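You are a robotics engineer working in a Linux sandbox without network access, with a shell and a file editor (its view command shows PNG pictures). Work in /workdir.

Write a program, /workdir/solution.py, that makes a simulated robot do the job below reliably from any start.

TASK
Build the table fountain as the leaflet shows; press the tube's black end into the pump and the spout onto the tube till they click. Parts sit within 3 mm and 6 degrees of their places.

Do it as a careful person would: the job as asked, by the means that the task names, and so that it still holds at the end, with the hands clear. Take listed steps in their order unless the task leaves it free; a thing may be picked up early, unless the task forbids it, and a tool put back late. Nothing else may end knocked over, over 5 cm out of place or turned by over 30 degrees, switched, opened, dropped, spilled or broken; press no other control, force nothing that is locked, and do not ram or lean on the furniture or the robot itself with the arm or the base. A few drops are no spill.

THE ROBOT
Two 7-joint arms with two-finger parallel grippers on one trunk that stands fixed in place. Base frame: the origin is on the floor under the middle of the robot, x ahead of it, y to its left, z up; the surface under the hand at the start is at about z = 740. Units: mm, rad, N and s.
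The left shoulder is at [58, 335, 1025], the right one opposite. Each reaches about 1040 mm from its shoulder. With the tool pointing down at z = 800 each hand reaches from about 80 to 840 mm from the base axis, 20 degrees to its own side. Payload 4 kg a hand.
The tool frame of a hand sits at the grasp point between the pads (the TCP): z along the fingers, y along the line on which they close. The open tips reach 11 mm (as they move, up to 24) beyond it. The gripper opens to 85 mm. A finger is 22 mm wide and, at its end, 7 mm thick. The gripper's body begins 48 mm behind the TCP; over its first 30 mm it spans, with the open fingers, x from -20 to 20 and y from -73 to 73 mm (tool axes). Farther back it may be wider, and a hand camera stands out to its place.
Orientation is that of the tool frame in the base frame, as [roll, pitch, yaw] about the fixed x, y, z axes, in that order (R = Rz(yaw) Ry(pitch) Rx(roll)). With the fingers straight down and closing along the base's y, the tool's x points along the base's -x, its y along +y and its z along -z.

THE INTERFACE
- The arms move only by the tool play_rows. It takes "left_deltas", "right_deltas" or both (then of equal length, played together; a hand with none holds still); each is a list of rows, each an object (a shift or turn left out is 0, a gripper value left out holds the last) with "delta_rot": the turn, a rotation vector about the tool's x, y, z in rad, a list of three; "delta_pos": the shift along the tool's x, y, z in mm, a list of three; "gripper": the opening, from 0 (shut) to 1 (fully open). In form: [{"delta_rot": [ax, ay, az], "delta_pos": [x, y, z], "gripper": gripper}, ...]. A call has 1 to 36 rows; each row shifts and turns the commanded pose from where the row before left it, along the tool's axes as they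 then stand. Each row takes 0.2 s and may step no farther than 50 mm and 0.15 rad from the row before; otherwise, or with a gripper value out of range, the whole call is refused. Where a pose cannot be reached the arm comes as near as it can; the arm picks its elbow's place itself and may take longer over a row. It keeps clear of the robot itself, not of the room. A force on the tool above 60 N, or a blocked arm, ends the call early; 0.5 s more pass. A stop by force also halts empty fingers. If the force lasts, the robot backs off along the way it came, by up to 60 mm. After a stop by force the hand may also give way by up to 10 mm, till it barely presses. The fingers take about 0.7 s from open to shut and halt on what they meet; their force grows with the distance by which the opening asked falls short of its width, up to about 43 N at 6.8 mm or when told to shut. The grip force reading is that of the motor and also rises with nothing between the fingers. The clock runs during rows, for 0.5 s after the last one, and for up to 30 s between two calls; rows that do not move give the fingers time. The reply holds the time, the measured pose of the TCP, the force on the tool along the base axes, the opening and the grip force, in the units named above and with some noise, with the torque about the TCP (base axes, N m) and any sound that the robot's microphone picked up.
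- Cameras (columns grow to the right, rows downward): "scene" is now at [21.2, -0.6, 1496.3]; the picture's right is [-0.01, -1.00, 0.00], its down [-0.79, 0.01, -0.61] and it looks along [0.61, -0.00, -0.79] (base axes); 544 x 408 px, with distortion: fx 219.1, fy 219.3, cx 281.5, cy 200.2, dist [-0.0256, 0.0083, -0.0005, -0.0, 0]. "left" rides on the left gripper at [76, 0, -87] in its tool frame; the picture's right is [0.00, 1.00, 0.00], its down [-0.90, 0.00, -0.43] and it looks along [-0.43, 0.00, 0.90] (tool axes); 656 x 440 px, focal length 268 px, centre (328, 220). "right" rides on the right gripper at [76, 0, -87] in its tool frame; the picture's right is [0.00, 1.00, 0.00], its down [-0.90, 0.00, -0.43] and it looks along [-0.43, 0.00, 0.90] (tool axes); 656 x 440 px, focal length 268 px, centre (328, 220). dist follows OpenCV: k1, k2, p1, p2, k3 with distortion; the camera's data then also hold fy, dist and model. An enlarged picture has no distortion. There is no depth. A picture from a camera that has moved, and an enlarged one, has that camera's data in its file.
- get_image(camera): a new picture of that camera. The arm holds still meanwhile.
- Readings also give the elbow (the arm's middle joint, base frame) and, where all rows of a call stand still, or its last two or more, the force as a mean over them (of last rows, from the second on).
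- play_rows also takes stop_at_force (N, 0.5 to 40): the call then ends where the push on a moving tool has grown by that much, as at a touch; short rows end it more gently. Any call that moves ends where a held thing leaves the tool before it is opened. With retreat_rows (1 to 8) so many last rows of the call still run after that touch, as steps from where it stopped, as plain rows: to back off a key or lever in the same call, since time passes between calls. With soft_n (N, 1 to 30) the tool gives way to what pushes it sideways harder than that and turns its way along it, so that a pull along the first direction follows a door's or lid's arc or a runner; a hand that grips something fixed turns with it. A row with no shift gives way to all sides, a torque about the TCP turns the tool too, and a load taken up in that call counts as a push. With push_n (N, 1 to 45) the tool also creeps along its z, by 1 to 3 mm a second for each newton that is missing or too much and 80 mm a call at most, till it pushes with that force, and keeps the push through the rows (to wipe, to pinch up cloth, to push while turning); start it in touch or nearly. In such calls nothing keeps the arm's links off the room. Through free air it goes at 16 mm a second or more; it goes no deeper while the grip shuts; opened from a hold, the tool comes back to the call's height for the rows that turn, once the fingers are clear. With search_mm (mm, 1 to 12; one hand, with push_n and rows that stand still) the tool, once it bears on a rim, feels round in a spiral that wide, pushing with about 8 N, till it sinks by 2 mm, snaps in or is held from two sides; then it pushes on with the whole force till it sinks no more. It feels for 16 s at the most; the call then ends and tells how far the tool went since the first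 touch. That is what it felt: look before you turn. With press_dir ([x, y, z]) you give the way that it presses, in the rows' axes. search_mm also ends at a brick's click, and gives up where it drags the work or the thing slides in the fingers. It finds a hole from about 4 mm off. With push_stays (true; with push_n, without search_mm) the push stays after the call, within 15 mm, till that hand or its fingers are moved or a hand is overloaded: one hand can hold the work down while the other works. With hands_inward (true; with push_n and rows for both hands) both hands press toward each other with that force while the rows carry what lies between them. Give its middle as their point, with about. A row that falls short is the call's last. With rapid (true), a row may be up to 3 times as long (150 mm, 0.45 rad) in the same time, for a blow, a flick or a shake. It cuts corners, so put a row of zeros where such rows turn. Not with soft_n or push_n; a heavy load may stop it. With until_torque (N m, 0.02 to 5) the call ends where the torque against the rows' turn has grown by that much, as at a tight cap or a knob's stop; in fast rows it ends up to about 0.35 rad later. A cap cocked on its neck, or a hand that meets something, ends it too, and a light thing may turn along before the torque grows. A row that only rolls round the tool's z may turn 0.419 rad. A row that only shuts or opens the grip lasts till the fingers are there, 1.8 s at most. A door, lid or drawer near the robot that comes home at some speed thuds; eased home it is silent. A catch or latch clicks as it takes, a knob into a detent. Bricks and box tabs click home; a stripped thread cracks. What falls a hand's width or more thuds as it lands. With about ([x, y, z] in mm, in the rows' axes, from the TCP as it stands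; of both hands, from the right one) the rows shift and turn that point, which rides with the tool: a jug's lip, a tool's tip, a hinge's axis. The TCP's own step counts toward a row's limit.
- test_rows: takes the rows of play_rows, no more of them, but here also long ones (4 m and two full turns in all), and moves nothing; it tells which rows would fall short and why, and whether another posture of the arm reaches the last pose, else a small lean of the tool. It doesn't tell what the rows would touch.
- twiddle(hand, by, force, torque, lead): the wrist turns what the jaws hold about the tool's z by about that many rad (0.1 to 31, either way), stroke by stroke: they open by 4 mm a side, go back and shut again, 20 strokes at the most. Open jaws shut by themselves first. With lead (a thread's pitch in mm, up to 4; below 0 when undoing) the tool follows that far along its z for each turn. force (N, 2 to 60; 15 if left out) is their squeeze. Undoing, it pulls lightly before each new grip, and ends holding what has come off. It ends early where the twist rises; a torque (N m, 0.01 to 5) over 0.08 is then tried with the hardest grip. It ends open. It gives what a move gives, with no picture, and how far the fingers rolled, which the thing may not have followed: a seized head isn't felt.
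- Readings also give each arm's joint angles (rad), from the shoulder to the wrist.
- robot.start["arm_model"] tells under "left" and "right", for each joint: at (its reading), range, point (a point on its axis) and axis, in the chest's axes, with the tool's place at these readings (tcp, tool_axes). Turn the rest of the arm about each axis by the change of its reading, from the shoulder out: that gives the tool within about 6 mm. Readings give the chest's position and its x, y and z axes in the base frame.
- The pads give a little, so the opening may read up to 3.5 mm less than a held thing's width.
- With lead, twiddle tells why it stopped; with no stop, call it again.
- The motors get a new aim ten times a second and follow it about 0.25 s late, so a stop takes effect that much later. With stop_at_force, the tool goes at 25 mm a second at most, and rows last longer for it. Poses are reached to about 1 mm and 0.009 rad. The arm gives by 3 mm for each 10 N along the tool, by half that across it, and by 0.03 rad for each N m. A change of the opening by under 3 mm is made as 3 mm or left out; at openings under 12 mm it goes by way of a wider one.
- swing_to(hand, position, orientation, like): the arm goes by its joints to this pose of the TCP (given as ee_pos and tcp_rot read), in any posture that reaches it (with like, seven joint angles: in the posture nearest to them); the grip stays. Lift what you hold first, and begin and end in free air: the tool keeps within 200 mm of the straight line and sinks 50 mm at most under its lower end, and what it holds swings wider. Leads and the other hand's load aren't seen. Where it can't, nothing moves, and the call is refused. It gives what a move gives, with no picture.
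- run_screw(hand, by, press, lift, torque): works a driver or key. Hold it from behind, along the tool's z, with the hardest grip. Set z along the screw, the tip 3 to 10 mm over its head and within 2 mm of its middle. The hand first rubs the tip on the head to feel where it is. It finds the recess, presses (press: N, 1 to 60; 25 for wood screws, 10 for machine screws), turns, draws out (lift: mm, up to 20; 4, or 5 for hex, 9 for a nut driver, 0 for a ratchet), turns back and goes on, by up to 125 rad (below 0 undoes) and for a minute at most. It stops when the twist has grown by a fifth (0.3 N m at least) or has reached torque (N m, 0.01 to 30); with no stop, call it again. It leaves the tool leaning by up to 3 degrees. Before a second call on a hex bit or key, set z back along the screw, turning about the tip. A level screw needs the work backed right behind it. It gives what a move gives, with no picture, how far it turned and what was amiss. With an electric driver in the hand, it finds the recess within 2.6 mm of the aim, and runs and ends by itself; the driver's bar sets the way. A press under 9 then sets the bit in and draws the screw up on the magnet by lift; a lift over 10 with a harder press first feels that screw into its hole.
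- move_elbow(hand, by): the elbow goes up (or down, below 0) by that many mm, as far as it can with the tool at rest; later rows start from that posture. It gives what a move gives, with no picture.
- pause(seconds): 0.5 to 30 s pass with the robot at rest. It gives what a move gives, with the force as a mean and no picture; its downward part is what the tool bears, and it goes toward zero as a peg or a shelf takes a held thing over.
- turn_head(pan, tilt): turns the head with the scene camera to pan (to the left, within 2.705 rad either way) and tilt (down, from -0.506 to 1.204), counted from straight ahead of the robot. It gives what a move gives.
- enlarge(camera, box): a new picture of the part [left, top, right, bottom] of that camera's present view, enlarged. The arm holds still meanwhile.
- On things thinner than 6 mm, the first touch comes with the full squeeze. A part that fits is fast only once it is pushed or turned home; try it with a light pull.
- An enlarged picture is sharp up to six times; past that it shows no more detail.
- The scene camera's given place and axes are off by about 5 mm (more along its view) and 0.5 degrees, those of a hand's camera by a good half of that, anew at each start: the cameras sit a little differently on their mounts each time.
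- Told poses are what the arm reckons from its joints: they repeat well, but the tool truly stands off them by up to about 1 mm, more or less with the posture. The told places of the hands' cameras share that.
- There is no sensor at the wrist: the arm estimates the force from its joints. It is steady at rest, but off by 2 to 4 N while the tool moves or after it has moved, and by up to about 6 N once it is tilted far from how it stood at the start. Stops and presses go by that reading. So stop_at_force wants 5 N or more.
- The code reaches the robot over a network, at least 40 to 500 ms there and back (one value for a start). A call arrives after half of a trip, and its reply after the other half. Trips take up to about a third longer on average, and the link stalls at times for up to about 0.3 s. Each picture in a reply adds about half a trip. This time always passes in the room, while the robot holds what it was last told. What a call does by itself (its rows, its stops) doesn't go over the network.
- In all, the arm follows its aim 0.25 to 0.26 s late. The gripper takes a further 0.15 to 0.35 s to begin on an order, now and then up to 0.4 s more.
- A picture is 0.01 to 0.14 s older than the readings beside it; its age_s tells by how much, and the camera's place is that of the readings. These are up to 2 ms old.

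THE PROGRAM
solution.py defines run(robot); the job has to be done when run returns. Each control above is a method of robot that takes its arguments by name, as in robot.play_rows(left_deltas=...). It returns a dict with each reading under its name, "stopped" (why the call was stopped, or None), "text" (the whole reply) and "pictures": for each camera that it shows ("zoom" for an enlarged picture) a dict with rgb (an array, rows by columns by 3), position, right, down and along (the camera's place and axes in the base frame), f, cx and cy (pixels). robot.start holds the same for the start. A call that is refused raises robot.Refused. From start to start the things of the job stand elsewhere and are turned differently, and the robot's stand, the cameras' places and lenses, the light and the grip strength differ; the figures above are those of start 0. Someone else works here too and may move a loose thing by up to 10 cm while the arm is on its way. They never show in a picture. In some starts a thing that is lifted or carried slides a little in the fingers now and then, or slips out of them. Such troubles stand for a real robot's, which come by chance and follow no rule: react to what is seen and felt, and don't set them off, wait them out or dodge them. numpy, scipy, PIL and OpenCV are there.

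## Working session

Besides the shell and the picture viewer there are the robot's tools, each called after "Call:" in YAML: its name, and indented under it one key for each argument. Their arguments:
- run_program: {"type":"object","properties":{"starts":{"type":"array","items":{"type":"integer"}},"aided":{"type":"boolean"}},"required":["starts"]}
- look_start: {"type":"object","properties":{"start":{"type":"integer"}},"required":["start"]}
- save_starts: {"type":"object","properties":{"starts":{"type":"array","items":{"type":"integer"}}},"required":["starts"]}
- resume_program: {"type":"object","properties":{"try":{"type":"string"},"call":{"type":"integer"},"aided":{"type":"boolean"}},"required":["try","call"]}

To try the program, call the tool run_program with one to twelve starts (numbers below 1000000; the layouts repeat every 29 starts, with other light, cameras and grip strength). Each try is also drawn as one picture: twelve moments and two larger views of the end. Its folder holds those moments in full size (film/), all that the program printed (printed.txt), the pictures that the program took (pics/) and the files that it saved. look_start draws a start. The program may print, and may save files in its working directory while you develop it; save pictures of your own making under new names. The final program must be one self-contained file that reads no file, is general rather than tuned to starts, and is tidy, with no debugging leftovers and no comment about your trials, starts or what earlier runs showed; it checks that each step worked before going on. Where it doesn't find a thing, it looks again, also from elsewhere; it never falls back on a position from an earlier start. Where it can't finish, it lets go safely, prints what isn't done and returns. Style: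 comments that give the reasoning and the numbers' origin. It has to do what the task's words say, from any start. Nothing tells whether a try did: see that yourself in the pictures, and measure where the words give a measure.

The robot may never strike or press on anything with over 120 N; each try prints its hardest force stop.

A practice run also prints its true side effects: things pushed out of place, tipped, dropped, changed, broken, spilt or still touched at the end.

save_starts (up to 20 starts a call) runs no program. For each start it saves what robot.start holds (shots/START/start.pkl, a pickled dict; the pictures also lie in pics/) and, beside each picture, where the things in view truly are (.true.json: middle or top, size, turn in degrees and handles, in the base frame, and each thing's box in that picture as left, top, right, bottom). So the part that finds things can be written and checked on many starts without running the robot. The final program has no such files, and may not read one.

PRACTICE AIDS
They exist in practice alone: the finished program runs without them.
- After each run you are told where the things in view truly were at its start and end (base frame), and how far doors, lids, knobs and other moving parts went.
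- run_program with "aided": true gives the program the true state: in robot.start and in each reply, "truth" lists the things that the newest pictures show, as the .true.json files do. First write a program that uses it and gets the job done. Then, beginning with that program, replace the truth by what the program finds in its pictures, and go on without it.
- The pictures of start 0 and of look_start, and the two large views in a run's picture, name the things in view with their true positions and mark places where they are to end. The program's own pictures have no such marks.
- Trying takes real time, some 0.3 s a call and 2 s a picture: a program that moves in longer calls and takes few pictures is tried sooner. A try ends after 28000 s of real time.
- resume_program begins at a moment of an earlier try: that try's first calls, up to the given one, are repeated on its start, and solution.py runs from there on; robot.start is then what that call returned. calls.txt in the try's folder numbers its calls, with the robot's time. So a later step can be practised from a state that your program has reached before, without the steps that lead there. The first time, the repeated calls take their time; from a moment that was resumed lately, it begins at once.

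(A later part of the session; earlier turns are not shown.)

```bash
cd /workdir; grep -n "def calibrate" -A50 dev/m_job.py; sed -n 1,420p solution.py
```

```text
222:    def calibrate(self, arm, swing):
223-        """Finds the hand camera's true place on the hand from views of the basin's ring."""
224-        ring, basin = PARTS["ring"], self.basin.copy()
225-        ring_z = TABLE + ring.height
226-        views, obstacles = [], self.obstacles()
227-        arm.mount = np.zeros(6)
228-        for turn, tilt, height in ((0, 35, 330), (-60, 35, 180), (60, 35, 180), (0, 15, 180), (0, 50, 220)):
229-            for share in (1.0, 0.7, 0.4):
230-                az = arm.bearing(basin) + rad(turn + swing) * share
231-                over = np.r_[np.r_[basin[:2], ring_z + height] - tool_axes(az, rad(tilt)) @ arm.camera, az, rad(tilt)]
232-                path = [over] if views else [at_height(over, TRAVEL), over]
233-                _, margin, clear = arm.trace(arm.read("joint angles"), arm.pose, path, obstacles)
234-                if margin > 0.15 and clear > 10:
235-                    break
236-            else:
237-                log('  SKIPPED view', turn, tilt, margin, clear)  # DBG
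238-                continue
239-            arm.move(*path, opening=85)
240-            seen = arm.sight(ring, basin, 12 if views else 40, rises=np.linspace(-12, 12, 7))
241-            if seen:
242-                basin[:2] = seen.at_height(ring_z)[:2]
243-                views.append((arm.R, seen))
244-        if len(views) < 3:
245-            raise Trouble("its ring was not seen from enough sides")
246-
247-        def misses(x):
248-            # Weighted by the errors that the robot's description gives: 3 mm and 0.3 degrees.
249-            out = [x[:3] / 3, x[3:6] / rad(0.3)]
250-            for R, seen in views:
251-                eye = seen.eye + R @ x[:3]
252-                moved = Sighting(eye, eye + cv2.Rodrigues(R @ x[3:6])[0] @ (seen.point - seen.eye))
253-                out.append(moved.misses(np.r_[x[6:], ring_z], 0.005 * (eye[2] - ring_z)))
254-            return np.concatenate(out)
255-        fit = least_squares(misses, np.r_[np.zeros(6), basin[:2]], x_scale=[1, 1, 1, 0.003, 0.003, 0.003, 1, 1])
256-        log('  mount', fit.x[:3], np.degrees(fit.x[3:6]), 'ring', fit.x[6:], true('basin'), 'worst', np.abs(fit.fun).max())  # DBG
257-        if np.abs(fit.fun).max() > 8:
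258-            raise Trouble("the views of its ring do not agree")
259-        arm.mount, arm.axis = fit.x[:6], np.r_[fit.x[6:], TABLE]
260-        self.bias += arm.axis - self.basin
261-        self.basin = arm.axis
262-
263-    # Planning
264-
265-    def around(self, name):
266-        """The obstacles, less the stray points that the part's own shadow and fringe leave in the clutter."""
267-        gap = cKDTree(self.skin(name)[:, :2]).query(self.clutter[:, :2])[0]
268-        return np.vstack([self.clutter[gap > 8]] + [self.skin(other) for other in self.lies if other != name])
269-
270-    def choose(self, name, plans, ways, at_end):
271-        """The cheapest plan whose whole path is in reach and keeps hand and arm clear; None if there is none.
272-
"""Builds the table fountain in the leaflet's order.

For each part the scene camera finds it by colour and outline, and a model of the arms picks a clear grasp.
The hand's camera then measures the part, its place in the fingers and the mouth that it goes onto, all from
circular edges. The part goes down until it is felt to rest at its seat; tube and spout are pressed until they
snap. After a failed check the table is searched again, and a part that has fallen over is stood up.

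Units are mm, rad and N, in the base frame.
"""
from contextlib import suppress
from dataclasses import dataclass
from functools import cached_property
from itertools import islice, product

import cv2
import numpy as np
from scipy import ndimage
from scipy.optimize import least_squares
from scipy.signal import fftconvolve
from scipy.spatial import cKDTree
from scipy.spatial.transform import Rotation

TABLE = 740.0               # height of the table top, from the robot's description
UP = np.array([0.0, 0.0, 1.0])
rad = np.radians


class Trouble(Exception):
    """A step's check failed."""


def heading(az):
    return np.array([np.cos(az), np.sin(az), 0.0])


def circle(count):
    angles = np.arange(count) * 2 * np.pi / count
    return np.c_[np.cos(angles), np.sin(angles)]


def tool_axes(az, tilt):
    """Tool frame whose fingers lean by tilt from straight down toward az, with the camera on top."""
    z = np.sin(tilt) * heading(az) - np.cos(tilt) * UP
    x = np.cos(tilt) * heading(az) + np.sin(tilt) * UP
    return np.column_stack([x, np.cross(z, x), z])


def pose(xy, z, az, tilt, back=0.0):
    """A pose is [x, y, z, az, tilt]; this one has its TCP `back` mm short of xy along az."""
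    return np.array([xy[0] - back * np.cos(az), xy[1] - back * np.sin(az), z, az, tilt])


def at_height(at, z):
    return np.r_[at[:2], z, at[3:]]


def between(a, b, step=40.0, turn=0.12):
    """Evenly spaced poses from a (left out) to b, a fifth within a row's limits of 50 mm and 0.15 rad.

    A held part stays upright as long as tilt stays."""
    n = int(np.ceil(max(np.linalg.norm(b[:3] - a[:3]) / step, np.linalg.norm(b[3:] - a[3:]) / turn, 1)))
    return [a + (b - a) * k / n for k in range(1, n + 1)]


def turn_between(R0, R1):
    return cv2.Rodrigues(R0.T @ R1)[0].ravel()


class Chain:
    """The arm's joints as robot.start tells them, in the base frame."""

    def __init__(self, start, hand):
        model = start["arm_model"][hand]
        A, origin = np.array(start["chest axes"], float).T, np.array(start["chest position"], float)
        self.at, self.range = np.array(model["at"]), np.array(model["range"])
        self.points = np.array(model["point"]) @ A.T + origin
        self.axes = np.array(model["axis"]) @ A.T
        self.axes /= np.linalg.norm(self.axes, axis=1)[:, None]
        self.tcp = A @ np.array(model["tcp"]) + origin
        self.R = Rotation.from_matrix(A @ np.array(model["tool_axes"]).T).as_matrix()

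    def forward(self, q):
        R, t = np.eye(3), np.zeros(3)
        points, axes = np.zeros((7, 3)), np.zeros((7, 3))
        for i in range(7):
            points[i], axes[i] = R @ self.points[i] + t, R @ self.axes[i]
            R = R @ cv2.Rodrigues(self.axes[i] * (q[i] - self.at[i]))[0]
            t = points[i] - R @ self.points[i]
        return R @ self.tcp + t, R @ self.R, points, axes

    def solve(self, q, target, rounds=8):
        """Least joint motion from q to the pose, which is how the arm itself follows rows; None if out of reach.

        300 mm of shift weigh as much as 1 rad of turn, and the result is good to 1 mm."""
        goal = tool_axes(*target[3:])
        for _ in range(rounds):
            p, R, points, axes = self.forward(q)
            miss = np.r_[(target[:3] - p) / 300, R @ turn_between(R, goal)]
            if np.linalg.norm(miss) < 3e-3:
                return q
            J = np.vstack([np.cross(axes, p - points).T / 300, axes.T])
            dq = J.T @ np.linalg.solve(J @ J.T + 1e-3 * np.eye(6), miss)
            q = q + dq * min(1.0, 0.4 / np.abs(dq).max())
        return None

    def margin(self, q):
        """Distance in rad to the nearest joint limit; a nearly straight elbow counts as a limit."""
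        return min((q - self.range[:, 0]).min(), (self.range[:, 1] - q).min(), q[3] - 0.3)


def finger_reach(opening):
    """How far the tips stand beyond the TCP: 11 mm when open, 24 near shut (57 mm links)."""
    return 11 + 57 * (np.sqrt(1 - ((opening - 10) / 114) ** 2) - 0.753)


def hand_boxes(opening):
    """The hand in the tool frame, from the robot's description and from pictures of it.

    Rows: x from, |y| from, z from, x to, |y| to, z to, rounding."""
    tip, half = finger_reach(opening), opening / 2
    return np.array([[-11, half, tip - 15, 11, half + 8, tip, 0],               # fingertips
                     [-11, half, tip - 38, 11, half + 15, tip - 15, 0],
                     [-19, half, tip - 60, 19, half + 27, tip - 38, 0],         # links
                     [-20, 0, -88, 20, 52 + opening / 4, -48, 0],
                     [0, 0, -310, 0, 0, -115, 39],                              # body and wrist
                     [-57, 0, -118, -37, 16, -80, 0],                           # plug under the body
                     [61, 0, -114, 93, 16, -82, 0],                             # camera
                     [37, 0, -165, 72, 45, -140, 0]])                           # housing on the wrist


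def hand_depth(tilt, opening):
    """How far the lowest corner of the hand is under the TCP."""
    boxes = hand_boxes(opening)
    return np.max(boxes[:, 5] * np.cos(tilt) - (boxes[:, [0, 3]] * np.sin(tilt)).min(1) + boxes[:, 6])


def hand_clearance(points, at, opening):
    """Least distance, up to 30 mm, from the hand at this pose to the points; below zero they are inside it."""
    local = (points - at[:3]) @ tool_axes(*at[3:])
    local[:, 1] = np.abs(local[:, 1])
    local = local[((local > [-90, 0, -380]) & (local < [125, 105, 55])).all(1), None]
    boxes = hand_boxes(opening)
    beyond = np.maximum(boxes[:, :3] - local, local - boxes[:, 3:6])
    return np.min(np.linalg.norm(np.maximum(beyond, 0), axis=2) - boxes[:, 6] + np.minimum(beyond.max(2), 0),
                  initial=30.0)


def rod_clearance(points, a, b, radius):
    """The same for a round rod from a to b."""
    share = np.clip((points - a) @ (b - a) / np.sum((b - a) ** 2), 0, 1)
    return np.min(np.linalg.norm(points - a - share[:, None] * (b - a), axis=1) - radius, initial=30.0)


@dataclass
class Lie:
    """How a thing rests: its foot, by how much its top leans toward az, and the level that it rests on."""
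    foot: np.ndarray
    az: float = 0.0
    lean: float = 0.0
    ground: float = TABLE

    @property
    def axis(self):
        return np.sin(self.lean) * heading(self.az) + np.cos(self.lean) * UP

    def reversed(self, height):
        return Lie(self.foot + height * self.axis, self.az + np.pi, np.pi - self.lean, self.ground)


@dataclass(frozen=True)
class Part:
    """A body of revolution. All lengths are measured on close-up pictures, heights from its foot."""
    colour: str
    discs: tuple            # (height, radius) along its outline
    marks: tuple = ()       # (height, radius) of sharp circles seen from above; the first is the best
    width: float = 0.0      # across the place where it is gripped
    low: float = 0.0        # the lowest corner of the fingertips stays this high
    seat: float = 0.0       # height of its foot above the basin's floor once built in
    tilts: tuple = ()       # leans of the hand, in degrees, that fit at the fountain; the best first
    rests: tuple = (0,)     # leans, in degrees, at which its outline lets it rest
    waist: tuple = ()       # (height, width) at which it is picked up when it has fallen over

    @property
    def height(self):
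        return self.discs[-1][0]

    @property
    def radius(self):
        return max(r for _, r in self.discs)

    @cached_property
    def shell(self):
        rings = [np.linspace(a, b, int(np.linalg.norm(np.subtract(b, a)) / 6) + 2)
                 for a, b in zip(self.discs, self.discs[1:])]
        return np.vstack([np.c_[r * circle(int(r) + 8), np.full(int(r) + 8, h)] for h, r in np.vstack(rings)])

    def skin(self, lie):
        """Points on its side, at most 6 mm apart."""
        return lie.foot + self.shell @ tool_axes(lie.az, np.pi - lie.lean).T


def dish(colour, radius, seat, tilts):
    return Part(colour, ((0, 14), (13, radius), (26, 14)), ((26, 6.0),), 28, 11, seat, tilts)


def bead(colour, seat, tilts):
    """Its outline does not tell whether it stands, so only its fallen leans are listed."""
    discs = (0, 12), (6, 15), (12, 16), (18, 15), (24, 12)
    return Part(colour, discs, ((24, 12.5), (24, 7.5)), 32, 3, seat, tilts, (58, 90), (12, 32))


# In the order of the leaflet's steps 2 to 11. The lower a part sits on the tube, the further the hand has
# to lean for its body to pass the tube's top. A fallen tube lies flat or has one end on its block.
STEPS = {
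    "pump": Part("black", ((0, 22), (29, 22), (30, 9), (42, 9)), ((42, 8.55), (42, 6.75)),
                 44, 13, 0, (30, 40, 15), (0, 90), (16, 44)),
    "tube": Part("brass", ((0, 5), (202, 5)), ((202, 2.9), (202, 3.8)),
                 10, 126, 30, (55,), (0, 78, 90, 102), (145, 10)),
    "cover": Part("celadon", ((0, 36), (38, 37), (54, 16), (68, 15)), ((68, 6.0),),
                  31, 54, 0, (52, 60), (0, 92, 123), (26, 74)),
    "large dish": dish("green", 70, 68, (52, 60)),
    "white bead": bead("white", 94, (52,)),
    "middle dish": dish("celadon", 54, 118, (45, 55)),
    "brown bead": bead("red", 144, (45, 55)),
    "small dish": dish("lime", 39, 168, (40, 25, 55)),
    "blue bead": bead("blue", 194, (35, 20, 50)),
    "spout": Part("lime", ((0, 12), (10, 15.5), (22, 13), (37, 4)), ((37, 4.2), (37, 2.5)),
                  31, 4, 220, (35, 20, 50), (0, 87, 107), (12, 31)),
}
PARTS = dict(STEPS, block=Part("wood", ((0, 34), (34, 34))),
             basin=Part("blue", ((4, 85), (50, 118))),
             ring=Part("white", ((9, 26), (19, 26)), ((19, 27.5), (19, 24.4))))
BLACK_END = ((0, 5.0), (20, 5.0))       # the circles that bound the tube's black end
FLOOR = 9.0                 # the basin's floor above the table
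IN_BLOCK = 6.0              # the tube's foot above the table while it stands in its block


def project(pic, points):
    """Pixels of base-frame points; points behind the camera land far outside the picture."""
    d = np.asarray(points, float) - pic["position"]
    depth = np.maximum(d @ pic["along"], 1e-3)
    return np.stack([pic["cx"] + pic["f"] * (d @ pic["right"]) / depth,
                     pic["cy"] + pic["f"] * (d @ pic["down"]) / depth], -1)


def sample(image, pixels):
    pixels = pixels.astype(np.float32)
    return cv2.remap(image, pixels[..., 0], pixels[..., 1], cv2.INTER_LINEAR, borderValue=(np.nan,) * 3)


def log_colours(pic, blur):
    """Logarithms turn the unknown gain and colour cast into plain offsets."""
    return np.log(cv2.GaussianBlur(pic["rgb"].astype(np.float32), (0, 0), blur) + 4)


# A grid over all of the table that the arms can reach, about as fine as the enlarged scene pictures.
CELL = 2.0
CORNER = np.array([240.0, -740.0])
GROUND = np.stack(np.meshgrid(CORNER[0] + CELL * np.arange(440), CORNER[1] + CELL * np.arange(700),
                              [TABLE], indexing="ij"), -1)[:, :, 0]


class Overview:
    """Pictures from one viewpoint, laid flat on the table top and sorted by colour."""

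    def __init__(self, pics):
        self.eye = np.array(pics[0]["position"], float)
        flat = np.full(GROUND.shape, np.nan, np.float32)
        for pic in pics:
            colours = log_colours(pic, 0.7)
            tile = sample(colours, project(pic, GROUND))
            shared = np.isfinite(tile[..., 0] + flat[..., 0])
            if shared.sum() > 500:
                tile += np.median(flat[shared] - tile[shared], 0)
            flat = np.where(np.isnan(flat), tile, flat)
        self.seen = np.isfinite(flat[..., 0])
        flat = np.nan_to_num(flat)
        tone = np.dstack([flat[..., 0] - flat[..., 1], flat[..., 2] - flat[..., 1], flat.mean(2)])

        # Blue things aside, the table fills most of the near middle, so the median there is its colour.
        # A smooth fit then follows its shading, which spans a factor of two from front to back.
        x, y = (GROUND[..., 0] - 600) / 400, GROUND[..., 1] / 400
        tone -= np.median(tone[self.seen & (np.abs(x) < 0.65) & (np.abs(y) < 0.95) & (tone[..., 1] < tone[..., 0])], 0)
        terms = np.dstack([x ** 0, x, y, x * x, x * y, y * y])
        local = tone
        for limits in ((0.08, 0.15, 0.5), (0.06, 0.10, 0.3), (0.06, 0.10, 0.25)):
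            fits = (self.seen & (np.abs(local) < limits).all(2))[::4, ::4]
            local = tone - terms @ np.linalg.lstsq(terms[::4, ::4][fits], tone[::4, ::4][fits], rcond=None)[0]

        # Limits lie halfway between the parts' colours: log(R/G), log(B/G), log(brightness), less the table's.
        red, blue, light = tone[..., 0], tone[..., 1], local[..., 2]
        grey = (red > -0.31) & (local[..., 0] < -0.07) & (local[..., 1] > 0.03) & (blue < 0.4)
        self.masks = {
            "blue": (blue > 0.45) & (red < -0.15),
            "lime": (blue < -0.55) & (red < -0.13),
            "brass": (blue < -0.45) & (red > -0.13) & (red < 0.42),
            "red": red > 0.42,
            "green": (red < -0.54) & (np.abs(blue) < 0.4),
            "celadon": (red > -0.56) & (red < -0.31) & (np.abs(blue - 0.07) < 0.2) & (light > 0.1),
            "white": grey & (light > 0.25),
            "black": grey & (light < -0.15),
            "wood": (np.abs(red) < 0.12) & (blue > -0.55) & (local[..., 1] < -0.06) & (light > 0.17),
            "table": (np.abs(local[..., 0] - 0.02) < 0.09) & (np.abs(local[..., 1] + 0.03) < 0.13)
                     & (light > -0.9) & (light < 0.24),
        }
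        self.masks = {name: mask & self.seen for name, mask in self.masks.items()}
        # For whole outlines, the shaded sides and the pump's grey socket count too. The tube gleams or is
        # black in places, but there it stands out from the 34 mm around, as no shadow does. The gleam is
        # about a cell narrower than the tube on either side.
        levels = np.clip(128 + 40 * light, 0, 255).astype(np.uint8)
        contrast = (levels - cv2.medianBlur(levels, 17).astype(float)) / 40
        gleam = ndimage.binary_dilation((contrast > 0.25) & (red > -0.13) & (blue < -0.1))
        thin = self.seen & (gleam | (contrast > 0.25) | (contrast < -0.45))
        self.whole = dict(self.masks, black=grey & self.seen & (light < 0.45), white=grey & self.seen & (light > -0.1),
                          brass=ndimage.binary_closing(self.masks["brass"] | thin, np.ones((4, 4))),
                          celadon=self.seen & (red > -0.6) & (red < -0.27) & (np.abs(blue - 0.03) < 0.25))
        bare = ndimage.binary_opening(self.masks["table"], iterations=4)
        labels = ndimage.label(bare)[0]
        biggest = np.argwhere(labels == np.argmax(np.bincount(labels[bare], minlength=1)))
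        hull = cv2.convexHull(biggest[:, ::-1].astype(np.int32))
        self.top = cv2.fillConvexPoly(np.zeros(bare.shape, np.uint8), hull, 1) > 0
        self.bright = self.seen & (light > 0.24)
        self.open = self.seen.copy()                    # not yet explained by a known thing

    def flatten(self, xy, height):
        """Where a point this high above the table appears on it, and by how much it is enlarged."""
        scale = (self.eye[2] - TABLE) / (self.eye[2] - TABLE - height)
        return self.eye[:2] + (xy - self.eye[:2]) * scale, scale

    @staticmethod
    def at(mask, xy):
        i, j = np.moveaxis(np.round((xy - CORNER) / CELL).astype(int), -1, 0)
        inside = (i >= 0) & (i < mask.shape[0]) & (j >= 0) & (j < mask.shape[1])
        return mask[i * inside, j * inside] & inside

    def outline(self, part, xy):
        """24 points round the silhouette of the part if it stands at each of the places xy."""
        ways = circle(24)
        rims = []
        for height, radius in part.discs:
            centre, scale = self.flatten(xy, height)
            rims.append(centre[:, None] + radius * scale * ways)
        rims = np.array(rims)
        outermost = (rims * ways).sum(-1).argmax(0)
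        return np.take_along_axis(rims, outermost[None, ..., None], 0)[0]

    def shadow(self, points):
        """Where the points appear on the table. Those nearly as high as the eye land far out, as they should."""
        return self.flatten(points[:, :2], np.minimum(points[:, 2:] - TABLE, 0.9 * (self.eye[2] - TABLE)))[0]

    def claim(self, skin):
        """Marks a known thing's silhouette, and 4 mm round it, as explained."""
        rim = (self.shadow(skin)[:, None] + 4 * circle(8)).reshape(-1, 2)
        corners = cv2.convexHull(np.round((rim - CORNER) / CELL)[:, ::-1].astype(np.int32))
        self.open &= cv2.fillConvexPoly(np.zeros(self.open.shape, np.uint8), corners, 1) == 0

    def shows(self, mask, points):
        """The share of the points that appear within the mask."""
        return self.at(mask, self.shadow(points)).mean()

    def find(self, part, wrong=()):
        """The place where the part's colour best fills its silhouette and ends at its edge, or None."""
        mask, ways = self.masks[part.colour] & self.open, circle(24)
        places = GROUND[::2, ::2, :2][self.top[::2, ::2]]
        near = ndimage.uniform_filter(mask.astype(np.float32), int(part.radius)) > 0.15
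        places = places[self.at(near, self.flatten(places, part.height / 2)[0])]
        for xy in wrong:
            places = places[np.linalg.norm(places - xy, axis=1) > 20]
        if part is PARTS["tube"]:
            # Too thin for an outline: brass from the block up to the tip, none beside or beyond it.
            inside, beyond = (np.stack([self.flatten(places, h)[0] for h in heights], 1)
                              for heights in (range(38, 208, 6), [16, 22, 28, 214, 220, 226] * 5))
            outside = np.hstack([inside + [0, 13], inside - [0, 13], beyond])
            foreign = 0.5 * (1 - self.at(self.masks["wood"], self.flatten(places, 30)[0][:, None] + 17 * ways).mean(1))
        else:
            rim = self.outline(part, places)
            middle = rim.mean(1, keepdims=True)
            inside = np.hstack([rim - 3 * ways, middle + 0.65 * (rim - middle), middle + 0.3 * (rim - middle)[:, ::2]])
            outside = np.hstack([rim + 5 * ways, rim + 11 * ways])
            # A part has table round it; white all round means a picture on a leaflet.
            foreign = 0.4 * self.at(self.open & ~self.masks["table"], outside).mean(1) \
                + 0.5 * self.at(self.open & self.masks["white"], outside).mean(1)
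        score = self.at(mask, inside).mean(1) / np.maximum(self.at(self.open, inside).mean(1), 0.7) \
            - self.at(mask, outside).mean(1) - foreign
        if score.max(initial=0) < 0.2:                  # a quarter of what a part in full view scores
            return None
        around = np.linalg.norm(places - places[score.argmax()], axis=1) < 20
        return places[around & (score > score.max() - 0.05)].mean(0)

    def patches(self, part):
        """The points of each unexplained patch that has the part's colour and a third of its area from the side."""
        labels = ndimage.label(ndimage.binary_opening(ndimage.binary_closing(self.whole[part.colour] & self.open)))[0]
        cells = np.bincount(labels.ravel())
        plain = np.bincount(labels.ravel(), self.masks[part.colour].ravel())
        found = (cells * CELL ** 2 > 0.6 * part.radius * part.height) & (plain > np.minimum(0.1 * cells, 10))
        patches = [GROUND[labels == k][:, :2] for k in np.flatnonzero(found) if k]
        return [self.in_line(patch) for patch in patches] if part is PARTS["tube"] else patches

    def in_line(self, patch):
        """Rids the tube's patch of the edges of whatever it leans on."""
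        brass = patch[self.at(self.masks["brass"], patch)].astype(np.float32)
        dx, dy, *point = cv2.fitLine(brass, cv2.DIST_L1, 0, 0.01, 0.01).ravel()
        return patch[np.abs((patch - point) @ [dy, -dx]) < 9]

    @cached_property
    def gap(self):
        """How far the bare table reaches all round each place."""
        bare = ndimage.binary_closing(self.masks["table"], iterations=3) & self.top
        return CELL * ndimage.distance_transform_edt(bare)

    def free_spots(self, room):
        """Places with that much bare table all round; roomy ones in front of the robot first."""
        spots, gap = GROUND[::16, ::16].reshape(-1, 3), self.gap[::16, ::16].ravel()
        stretch = np.linalg.norm((spots[:, :2] - [560, 0]) * [1, 0.3], axis=1)      # off the middle of the arms' reach
        order = np.argsort(stretch - 3 * np.minimum(gap, room + 70))
        return spots[order[gap[order] > room]]

    def clutter(self):
        """Points on whatever stands on the table and has not been claimed.
```

```bash
cd /workdir; sed -n 420,895p solution.py
```

```text
        A thing stands where the table is hidden, and is no taller than the line of sight over it."""
        other = self.seen & ~self.masks["table"] & (self.top | self.bright)
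        other = ndimage.binary_closing(ndimage.binary_opening(other, iterations=2), iterations=4)
        other &= ~ndimage.binary_dilation(self.seen & ~self.open, iterations=6)
        other = ndimage.binary_opening(other, iterations=4)
        bare = ndimage.binary_erosion(self.seen, iterations=8) & ~ndimage.binary_fill_holes(other)
        heights = np.arange(0, 290, 8)                  # the leaflets, the tallest things, are 266 mm high
        solid = np.stack([other[::4, ::4]] + [~self.at(bare, self.flatten(GROUND[::4, ::4, :2], h)[0])
                                              for h in heights[1:]], -1).cumprod(-1) > 0
        i, j, k = np.nonzero(solid & ~ndimage.binary_erosion(solid, border_value=1))
        return GROUND[4 * i, 4 * j] + heights[k, None] * UP


def find_axis(pic, marks, foot, reach, near_half=False):
    """Score (0 to 1) and foot of the upright part whose circles best lie on edges, within reach of foot.

    Only the direction of an edge counts, since gloss and shade can turn its contrast either way."""
    cell = 0.25             # mm; about two pixels of a close-up
    count = int((reach + max(r for _, r in marks) + 3) / cell)
    ticks = cell * np.arange(-count, count + 1)
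    grid = np.stack(np.meshgrid(ticks, ticks, [0.0], indexing="ij"), -1)[:, :, 0]
    away, angle = np.hypot(grid[..., 0], grid[..., 1]), np.arctan2(grid[..., 1], grid[..., 0])
    colours, score = log_colours(pic, 1.0), 0
    for height, radius in marks:
        flat = cv2.GaussianBlur(sample(colours, project(pic, foot + grid + height * UP)), (0, 0), 0.3 / cell)
        gx, gy = np.nan_to_num(np.gradient(flat, axis=(0, 1)))
        power = (gx * gx + gy * gy).sum(2)
        power += 4 * np.median(power) + 1e-9            # edges no stronger than the grain count little
        ring = np.exp(-0.5 * ((away - radius) / (0.15 + 0.01 * radius)) ** 2)
        if near_half:       # a convolution mirrors its kernel, so this is the half toward the camera
            ring *= grid @ (foot - pic["position"]) > 0
        for edges, pattern in ((gx * gx - gy * gy, np.cos(2 * angle)), (2 * gx * gy, np.sin(2 * angle))):
            score = score + fftconvolve(edges.sum(2) / power, ring * pattern / ring.sum(), "same") / len(marks)
    score[away > reach] = 0
    best = np.unravel_index(score.argmax(), score.shape)
    return float(score[best]), foot + grid[best]


def fit_circle(pic, centre, radius):
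    """Fits the edge within 0.9 mm of this level circle. Gives the share of it that was found, and its centre.

    The centre is moved along the line of sight until the radius is right."""
    ways, steps = np.c_[circle(72), np.zeros(72)], np.linspace(-0.9, 0.9, 37)
    colours = cv2.GaussianBlur(np.sqrt(pic["rgb"].astype(np.float32)), (0, 0), 1.0)
    fit = np.array([0.0, 0.0, radius])
    for _ in range(3):
        spokes = centre + np.r_[fit[:2], 0] + ways[:, None] * (fit[2] + steps)[:, None]
        slope = ndimage.gaussian_filter(np.nan_to_num(sample(colours, project(pic, spokes))), (0.5, 2, 0), (0, 1, 0))
        peak = np.linalg.norm(slope, axis=2).argmax(1)
        edge = (spokes[np.arange(72), peak] - centre)[(peak > 2) & (peak < 34), :2]

        def misses(guess):
            return np.r_[np.linalg.norm(edge - guess[:2], axis=1) - guess[2], 0.3 * (guess[2] - radius)]
        fit = least_squares(misses, fit, loss="cauchy", f_scale=0.12).x
    seen = centre + np.r_[fit[:2], 0]
    return np.sum(np.abs(misses(fit)[:-1]) < 0.25) / 72, pic["position"] + (seen - pic["position"]) * radius / fit[2]


@dataclass
class Sighting:
    """The middle of a circle as seen from eye: sure across the line of sight, less so along it."""
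    eye: np.ndarray
    point: np.ndarray

    def at_height(self, z):
        return self.eye + (self.point - self.eye) * (z - self.eye[2]) / (self.point[2] - self.eye[2])

    def misses(self, point, along_error):
        """How far the point is off, in units of the errors: 0.3 mm across, along_error along."""
        way = (self.point - self.eye) / np.linalg.norm(self.point - self.eye)
        off = point - self.point
        return np.r_[(off - (off @ way) * way) / 0.3, off @ way / along_error]


def fit_lie(part, views, near):
    """The lie whose silhouettes reach as far, in 24 directions, as the part's patch in each view.

    near is a point on the surface under the part. Gives None unless two thirds of the reaches fit."""
    ways, outlines = circle(24), []
    for view in views:
        expected = view.flatten(near[:2], near[2] - TABLE + part.radius)[0]
        patches = sorted(view.patches(part), key=lambda patch: np.linalg.norm(patch.mean(0) - expected))
        if patches:
            outlines.append((view, (patches[0] @ ways.T).max(0) + CELL / 2))
    if len(outlines) < 2:
        return None

    def misses(x, rest):
        # The last unknown is the fringe by which blur widens a bright patch and narrows a dark one.
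        skin = part.skin(Lie(x[:3], x[3], x[4]))
        reaches = np.concatenate([(view.shadow(skin) @ ways.T).max(0) - reach for view, reach in outlines])
        return np.r_[reaches + 1.5 * np.tanh(x[5]), skin[:, 2].min() - near[2], (x[4] - rest) / rad(1), x[5]]
    fits = []
    for az, rest in [(rad(az), rad(rest)) for az in range(0, 360, 45) for rest in part.rests if rest or not az]:
        start = np.r_[near + part.radius * UP - Lie(near, az, rest).axis * part.height / 2, az, rest, 0]
        fits.append(least_squares(misses, start, args=(rest,), loss="soft_l1", max_nfev=30,
                                  x_scale=[1, 1, 1, 0.05, 0.05, 1]))
    fit = min(fits, key=lambda fit: fit.cost)
    # Dark spots beside the tube's black end can make it seem a little longer than it is.
    if np.mean(np.abs(fit.fun) < max(3, part.height / 25)) < 0.66 or not -12 < fit.fun[-3] < 30:
        return None
    if abs(fit.x[4]) < rad(30):
        middle = fit.x[:3] + Lie(near, *fit.x[3:5]).axis * part.height / 2
        return Lie(np.r_[middle[:2], near[2]], ground=near[2])
    return Lie(fit.x[:3], fit.x[3], fit.x[4], near[2])


TRAVEL = 1080.0             # at this height hand and part pass over the leaflets, whose tops are at 1006


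class Arm:
    def __init__(self, robot, hand):
        self.robot, self.hand, self.reading = robot, hand, robot.start
        self.chain = Chain(robot.start, hand)
        self.side = 1 if hand == "left" else -1
        # High and to the side, where the arm hides nothing; the elbow is bent, and no joint is near a limit.
        self.parked = np.array([420.0, 480.0 * self.side, 1120.0, rad(15) * self.side, rad(30)])
        self.rest = self.chain.solve(np.array([-0.3, 0.1, 0, 2.0, 0, 0.5, 0]), self.parked, 60)
        self.az = 0.0                   # as last commanded: it tells how many full turns the wrist has made
        self.lens = robot.start["pictures"][hand]
        self.camera = (self.lens["position"] - self.p) @ self.R
        self.camera_axes = self.R.T @ np.column_stack([self.lens[axis] for axis in ("right", "down", "along")])
        self.snapped = False
        self.axis = None                # the middle of the basin as this arm measures it
        self.mount = np.zeros(6)        # shift and turn of the camera off its told place, in the tool frame

    def read(self, name):
        return np.array(self.reading[f"{self.hand}_{name}"], float)

    @property
    def p(self):
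        return self.read("ee_pos")

    @property
    def R(self):
        return Rotation.from_euler("xyz", self.read("tcp_rot")).as_matrix()

    @property
    def pose(self):
        R = self.R
        az = np.arctan2(R[0, 1], -R[1, 1])
        az += 2 * np.pi * np.round((self.az - az) / (2 * np.pi))
        return np.r_[self.p, az, np.arctan2(R[2, 0], -R[2, 2])]

    def bearing(self, point):
        away = point[:2] - self.chain.points[1, :2]
        return np.arctan2(away[1], away[0])

    def distance(self, point):
        return np.linalg.norm(point[:2] - self.chain.points[1, :2])

    def play(self, rows, **how):
        for i in range(0, len(rows), 36):
            self.reading = self.robot.play_rows(**{f"{self.hand}_deltas": rows[i:i + 36]}, **how)
            self.snapped |= "snap" in self.reading["text"]
            if self.reading["stopped"]:
                break
        return self.reading["stopped"]

    def go(self, *targets, step=40.0, opening=None, **how):
        """Goes through the poses in straight lines. Gives the reason if it was stopped."""
        p, R, last, rows = self.p, self.R, self.pose, []
        for target in targets:
            for via in between(last, target, step):
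                R1 = tool_axes(*via[3:])
                rows.append({"delta_pos": (R.T @ (via[:3] - p)).tolist(), "delta_rot": turn_between(R, R1).tolist()})
                p, R = via[:3], R1
            last = target
        if opening is not None:
            rows[0]["gripper"] = opening / 85
        stopped = self.play(rows, **how)
        self.az = last[3]
        return stopped

    def move(self, *targets, within=2.5, opening=None):
        """A move through free air, corrected until it ends within so many mm, seen from above.

        The arm settles to within a few mm, so a miss by 8 means that the pose is out of reach."""
        for _ in range(4):
            stopped = self.go(*targets, opening=opening)
            miss = self.p - targets[-1][:3]
            if stopped or np.linalg.norm(miss) > 8:
                raise Trouble(stopped or f"the {self.hand} arm fell short")
            if np.linalg.norm(miss * [1, 1, 0.3]) < within:
                break
            targets = targets[-1:]

    def rise(self):
        if self.p[2] < TRAVEL - 5:
            self.move(at_height(self.pose, TRAVEL))

    def grip(self, opening):
        self.play([{"gripper": opening / 85}])
        return float(self.read("grip_width"))

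    def picture(self, box):
        """An enlarged picture, with the camera's place as calibrated."""
        reply = self.robot.enlarge(camera=self.hand, box=[float(edge) for edge in box])
        pic = dict(reply["pictures"]["zoom"])
        turn = cv2.Rodrigues(self.R @ self.mount[3:])[0]
        pic.update({axis: turn @ pic[axis] for axis in ("right", "down", "along")},
                   position=pic["position"] + self.R @ self.mount[:3])
        return pic

    def overview(self):
        """What the hand camera sees above the open fingers, whose tips are 58 px under the middle."""
        pic = self.picture([0, 0, *self.lens["rgb"].shape[1::-1]])
        pic["rgb"] = pic["rgb"][:int(pic["cy"] + 50 * pic["f"] / self.lens["f"])]
        return Overview([pic])

    def look(self, point, span):
        """An enlarged picture from the hand camera that shows span mm all round the point."""
        seen = ((point - self.p) @ self.R - self.camera) @ self.camera_axes
        size = np.array(self.lens["rgb"].shape[1::-1])
        half = size * np.clip(2 * self.lens["f"] * span / seen[2] / size[1], 1 / 6, 1) / 2
        middle = np.clip([self.lens["cx"], self.lens["cy"]] + self.lens["f"] * seen[:2] / seen[2], half, size - half)
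        return self.picture([*(middle - half), *(middle + half)])

    def sight(self, part, foot, reach, rises=(0,)):
        """Sighting of the part's first mark if the part stands within reach of foot, else None.

        By either measure, well over half of a true circle lies on edges, and less than half of a chance one."""
        height, radius = part.marks[0]
        pic = self.look(foot + height * UP, reach + max(r for _, r in part.marks) + 4)
        score, found = max((find_axis(pic, part.marks, foot + rise * UP, reach) for rise in rises), key=lambda r: r[0])
        share, centre = fit_circle(pic, found + height * UP, radius)
        seen = Sighting(pic["position"], centre)
        return seen if (score + share) / 2 > 0.54 else None

    def trace(self, q, start, targets, points=None, opening=85.0):
        """Follows a path in the model. Gives the last posture, least joint margin and least clearance."""
        margin, clear = np.inf, np.inf
        for target in targets:
            for via in between(start, target):
                q = self.chain.solve(q, via)
                if q is None:
                    return None, -1.0, -1.0
                margin = min(margin, self.chain.margin(q))
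                if points is not None:
                    elbow, wrist = self.chain.forward(q)[2][[3, 5]]
                    # Besides the points: the table, the room's sides, the trunk and the other, parked arm.
                    clear = min(clear, hand_clearance(points, via, opening), rod_clearance(points, elbow, wrist, 55),
                                elbow[2] - TABLE - 150, 760 - abs(elbow[1]), np.linalg.norm(elbow[:2]) - 170,
                                250 + min(self.side * via[1], self.side * wrist[1]))
            start = target
        return q, margin, clear

    def park(self):
        """Goes up and out of the scene camera's view, into the posture from which paths are planned."""
        here, q = self.pose, self.read("joint angles")
        if np.linalg.norm(here - self.parked) < 3:
            return
        high = at_height(here, max(here[2], TRAVEL))
        margin, turns = max((self.trace(q, here, [high, self.parked + [0, 0, 0, turns * 2 * np.pi, 0]])[1], turns)
                            for turns in (-1, 0, 1))
        self.go(high, *([self.parked + [0, 0, 0, turns * 2 * np.pi, 0]] if margin > 0 else []))
        if np.abs(self.read("joint angles") - self.rest).max() > 0.6 or margin <= 0:
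            with suppress(self.robot.Refused):          # paths are then planned from the posture that it has
                self.reading = self.robot.swing_to(
                    hand=self.hand, position=self.parked[:3].tolist(), like=self.rest.tolist(),
                    orientation=Rotation.from_matrix(tool_axes(*self.parked[3:])).as_euler("xyz").tolist())
        self.az = self.parked[3]


# Large things claim their places first, so that they are not taken for smaller ones of their colour.
SEARCH_ORDER = ("basin", "tube", "block", "large dish", "middle dish", "cover", "small dish",
                "brown bead", "blue bead", "spout", "white bead", "pump")
ONTO = {"pump": "ring", "tube": "pump"}         # all other parts go onto the tube
THREADED = list(STEPS)[2:-1]                    # these slide down the tube freely
ATTEMPTS = 8                # for each part; a fallen one can need three: to turn it, to stand it up, to build it in
TOUCH = 7                   # N; the force reading is off by up to 6 N
MARGIN = 0.12               # rad that a planned path keeps from the joints' limits, for the model's error
REACH = 960.0               # on the table, seen from above: 1040 mm from a shoulder 285 mm higher, less a margin


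@dataclass
class Plan:
    """How a hand takes a part, and the pose at which it is to let it go."""
    arm: Arm
    part: Part
    lie: Lie
    az: float
    tilt: float
    end_tilt: float
    cost: float
    slack: float = 20.0         # the fingers open this much wider than the part
    lower: float = 0.0          # a fallen part is gripped this far below its waist
    end: np.ndarray = None
    held: np.ndarray = None     # the part's foot in the tool frame, once it has been gripped
    axis: np.ndarray = None     # and the direction of its axis

    @property
    def width(self):
        return self.part.waist[1] if self.lie.lean else self.part.width

    @property
    def opening(self):
        return min(self.width + self.slack, 85)

    @property
    def grasp(self):
        """Has the part between the outer halves of the pads, and the hand clear of what it rests on."""
        lie, depth = self.lie, hand_depth(self.tilt, self.width)
        if not lie.lean:
            back = 6 if self.width < 15 else 14 * np.sin(self.tilt)
            return pose(lie.foot, lie.foot[2] + self.part.low + depth, self.az, self.tilt, back)
        waist = lie.foot + (self.part.waist[0] - self.lower) * lie.axis
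        back = max(finger_reach(self.width) - 11, (lie.ground + depth - waist[2]) / np.cos(self.tilt))
        return np.r_[waist - back * tool_axes(self.az, self.tilt)[:, 2], self.az, self.tilt]

    def in_tool(self, points):
        return (points - self.grasp[:3]) @ tool_axes(self.az, self.tilt)

    @property
    def hold(self):
        return self.in_tool(self.lie.foot) if self.held is None else self.held

    def placing(self, foot, az, tilt):
        """The pose that has the part's foot there."""
        return np.r_[foot - tool_axes(az, tilt) @ self.hold, az, tilt]

    def beside(self, target, foot, az, tilt):
        """Two poses, left and right of the target's mouth, from which the camera sees it past the held part."""
        R = tool_axes(az, tilt)
        lift = 55 if target is PARTS["ring"] else 25    # clear of the basin's rim, or just of the mouth
        eye = R @ (self.arm.camera - self.hold)         # from the part's foot
        poses = []
        for way in (heading(az + rad(50)), heading(az - rad(50))):
            # The part moves aside until its outline, and the fingers', pass the mouth by 10 mm.
            offsets = []
            for height, radius in (*(disc for disc in self.part.discs if disc[0] < 100), (-(R @ self.hold)[2], 30)):
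                scale = (eye[2] + lift) / (eye[2] - height)
                offsets.append((1 - scale) * eye * [1, 1, 0] + (radius * scale + target.marks[0][1] + 10) * way)
            poses.append(self.placing(foot + (target.height + lift) * UP - offsets[np.argmax(offsets @ way)], az, tilt))
        return poses


class Job:
    def __init__(self, robot):
        self.robot = robot
        self.arms = [Arm(robot, "left"), Arm(robot, "right")]
        self.built = []
        self.lies = {}                                  # how each thing rests
        self.doubted = []                               # places where the present part only seemed to stand
        self.tried = []                                 # plans for the present part that failed
        self.bias = np.zeros(3)                         # what the scene camera's place is off by
        self.basin = self.view = self.clutter = None

    # Looking over the table

    def park(self):
        for arm in self.arms:
            arm.park()

    def scene_view(self):
        self.park()
        pic = self.robot.get_image(camera="scene")["pictures"]["scene"]
        tiles = []
        for sides in ((-60, 580), (-640, 60)):          # in two halves, each of which can be enlarged twice as much
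            corners = project(pic, [[x, y, TABLE] for x in (270, 1120) for y in sides])
            box = np.clip([corners.min(0), corners.max(0)], 0, pic["rgb"].shape[1::-1])
            reply = self.robot.enlarge(camera="scene", box=box.ravel().tolist())
            tile = reply["pictures"]["zoom"]
            tiles.append(dict(tile, position=tile["position"] + self.bias))
        return Overview(tiles)

    def seat(self, name):
        return self.basin + (FLOOR + STEPS[name].seat) * UP

    def skin(self, name):
        return PARTS[name].skin(self.lies[name])

    def survey(self, wanted=None, wrong=()):
        """Finds everything anew, since things may have been moved; the wanted part not at the wrong places."""
        self.view, self.lies = self.scene_view(), {}
        for name in sorted(SEARCH_ORDER, key=lambda name: name not in self.built):
            xy = None if name in self.built else self.view.find(PARTS[name], wrong if name == wanted else ())
            if name in self.built:
                self.lies[name] = Lie(self.seat(name))
            elif name == "basin":
                self.follow_basin(xy)
            elif xy is not None:
                self.lies[name] = Lie(np.r_[xy, TABLE + IN_BLOCK * (name == "tube")])
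            if name in self.lies:
                self.view.claim(self.skin(name))
        self.clutter = self.view.clutter()

    def follow_basin(self, xy):
        """The hands' measure of the basin stands unless the scene camera, good to 8 mm, shows it elsewhere."""
        if xy is None and self.basin is None:
            raise Trouble("it was not found")
        if self.basin is None or (xy is not None and np.linalg.norm(xy - self.basin[:2]) > 18):
            self.basin = np.r_[xy, TABLE]
            for arm in self.arms:
                arm.axis = None
        self.lies.update({name: Lie(self.seat(name)) for name in self.built},
                         basin=Lie(self.basin), ring=Lie(self.basin))

    def obstacles(self, *without):
        return np.vstack([self.clutter] + [self.skin(name) for name in self.lies if name not in without])

    def looks_at(self, point, distance):
        """Takes a hand to the left of a place, to its near side and to its right, and yields it at each."""
        self.park()
        obstacles = self.obstacles()
        arms = sorted(self.arms, key=lambda arm: arm.distance(point))
        sights = np.array([(-0.22, 0.32, 0.92), (-0.1, 0, 1), (-0.22, -0.32, 0.92)])    # these pass over the fingers
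        for tilt, further, arm in product(rad([15, 30, 45]), (0, 80, 160), arms):
            az = arm.bearing(point)
            path = [np.r_[point - tool_axes(az, tilt) @ (arm.camera + (distance + further) * way), az, tilt]
                    for way in sights]
            high = at_height(path[0], max(path[0][2], TRAVEL))
            _, margin, clear = arm.trace(arm.read("joint angles"), arm.pose, [high, *path], obstacles)
            if margin > MARGIN and clear > 25:
                arm.move(high, opening=85)
                for at in path:
                    arm.move(at)
                    yield arm
                return

    def single_out(self, name, view):
        """Claims in the view whatever could be taken for the part."""
        view.open = view.seen.copy()
        for other in self.lies:
            if other != name and (other in (*self.built, "ring") or PARTS[other].colour == PARTS[name].colour):
                view.claim(self.skin(other))
        return view

    def inspect(self, name, xy):
        """How the part rests near xy, from three close views; None if it is not there."""
        part, views = STEPS[name], []
        near = np.r_[xy, TABLE + FLOOR * (np.linalg.norm(xy - self.basin[:2]) < PARTS["basin"].radius - 15)]
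        for arm in self.looks_at(near, 210 + part.height):
            views.append(self.single_out(name, arm.overview()))
        lie = fit_lie(part, views, near)
        if lie and name.endswith("bead"):
            # Only a standing bead shows its bore as a level circle.
            foot = np.r_[(lie.foot + lie.axis * part.height / 2)[:2], near[2]]
            if arm.sight(part, foot, 8):
                lie = Lie(foot, ground=near[2])
        if lie and lie.lean and name == "tube":
            ends = [sum(view.shows(view.masks["brass"] | view.bright, end.foot + np.arange(2, 18)[:, None] * end.axis)
                        for view in views) for end in (lie, lie.reversed(part.height))]
            lie = lie if ends[0] < ends[1] else lie.reversed(part.height)      # its foot is the black end
        return lie

    def viewpoints(self):
        """The scene camera's view, then the hands' views of what the basin and tall things hide from it."""
        yield self.view
        for aside in (220, -220):
            yield from [arm.overview() for arm in self.looks_at(self.basin + [60, aside, 0], 420)]

    def search(self, name):
        """Inspects the places that show the part's colour until it is found, standing or fallen."""
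        part, done = STEPS[name], []
        last = self.tried[-1].lie.foot[:2] if self.tried else self.basin[:2]
        for view in self.viewpoints():
            # No silhouette has more area than this, and its middle is about the part's radius above the table.
            middles = [patch.mean(0) for patch in self.single_out(name, view).patches(part)
                       if len(patch) * CELL ** 2 < 5 * part.radius * max(part.radius, part.height)]
            places = [xy + (view.eye[:2] - xy) * part.radius / (view.eye[2] - TABLE)
                      for xy in middles if view.at(view.top, xy)]
            places = [xy for xy in places if min(arm.distance(xy) for arm in self.arms) < REACH]
            places.sort(key=lambda xy: np.linalg.norm(xy - last))
            for xy in places[:3]:
                if all(np.linalg.norm(xy - other) > 20 for other in done):
                    done.append(xy)
                    with suppress(Trouble):
                        if lie := self.inspect(name, xy):
                            return lie
            if name in self.lies:
                return None         # the survey's place is still to be tried

    # Calibration
```

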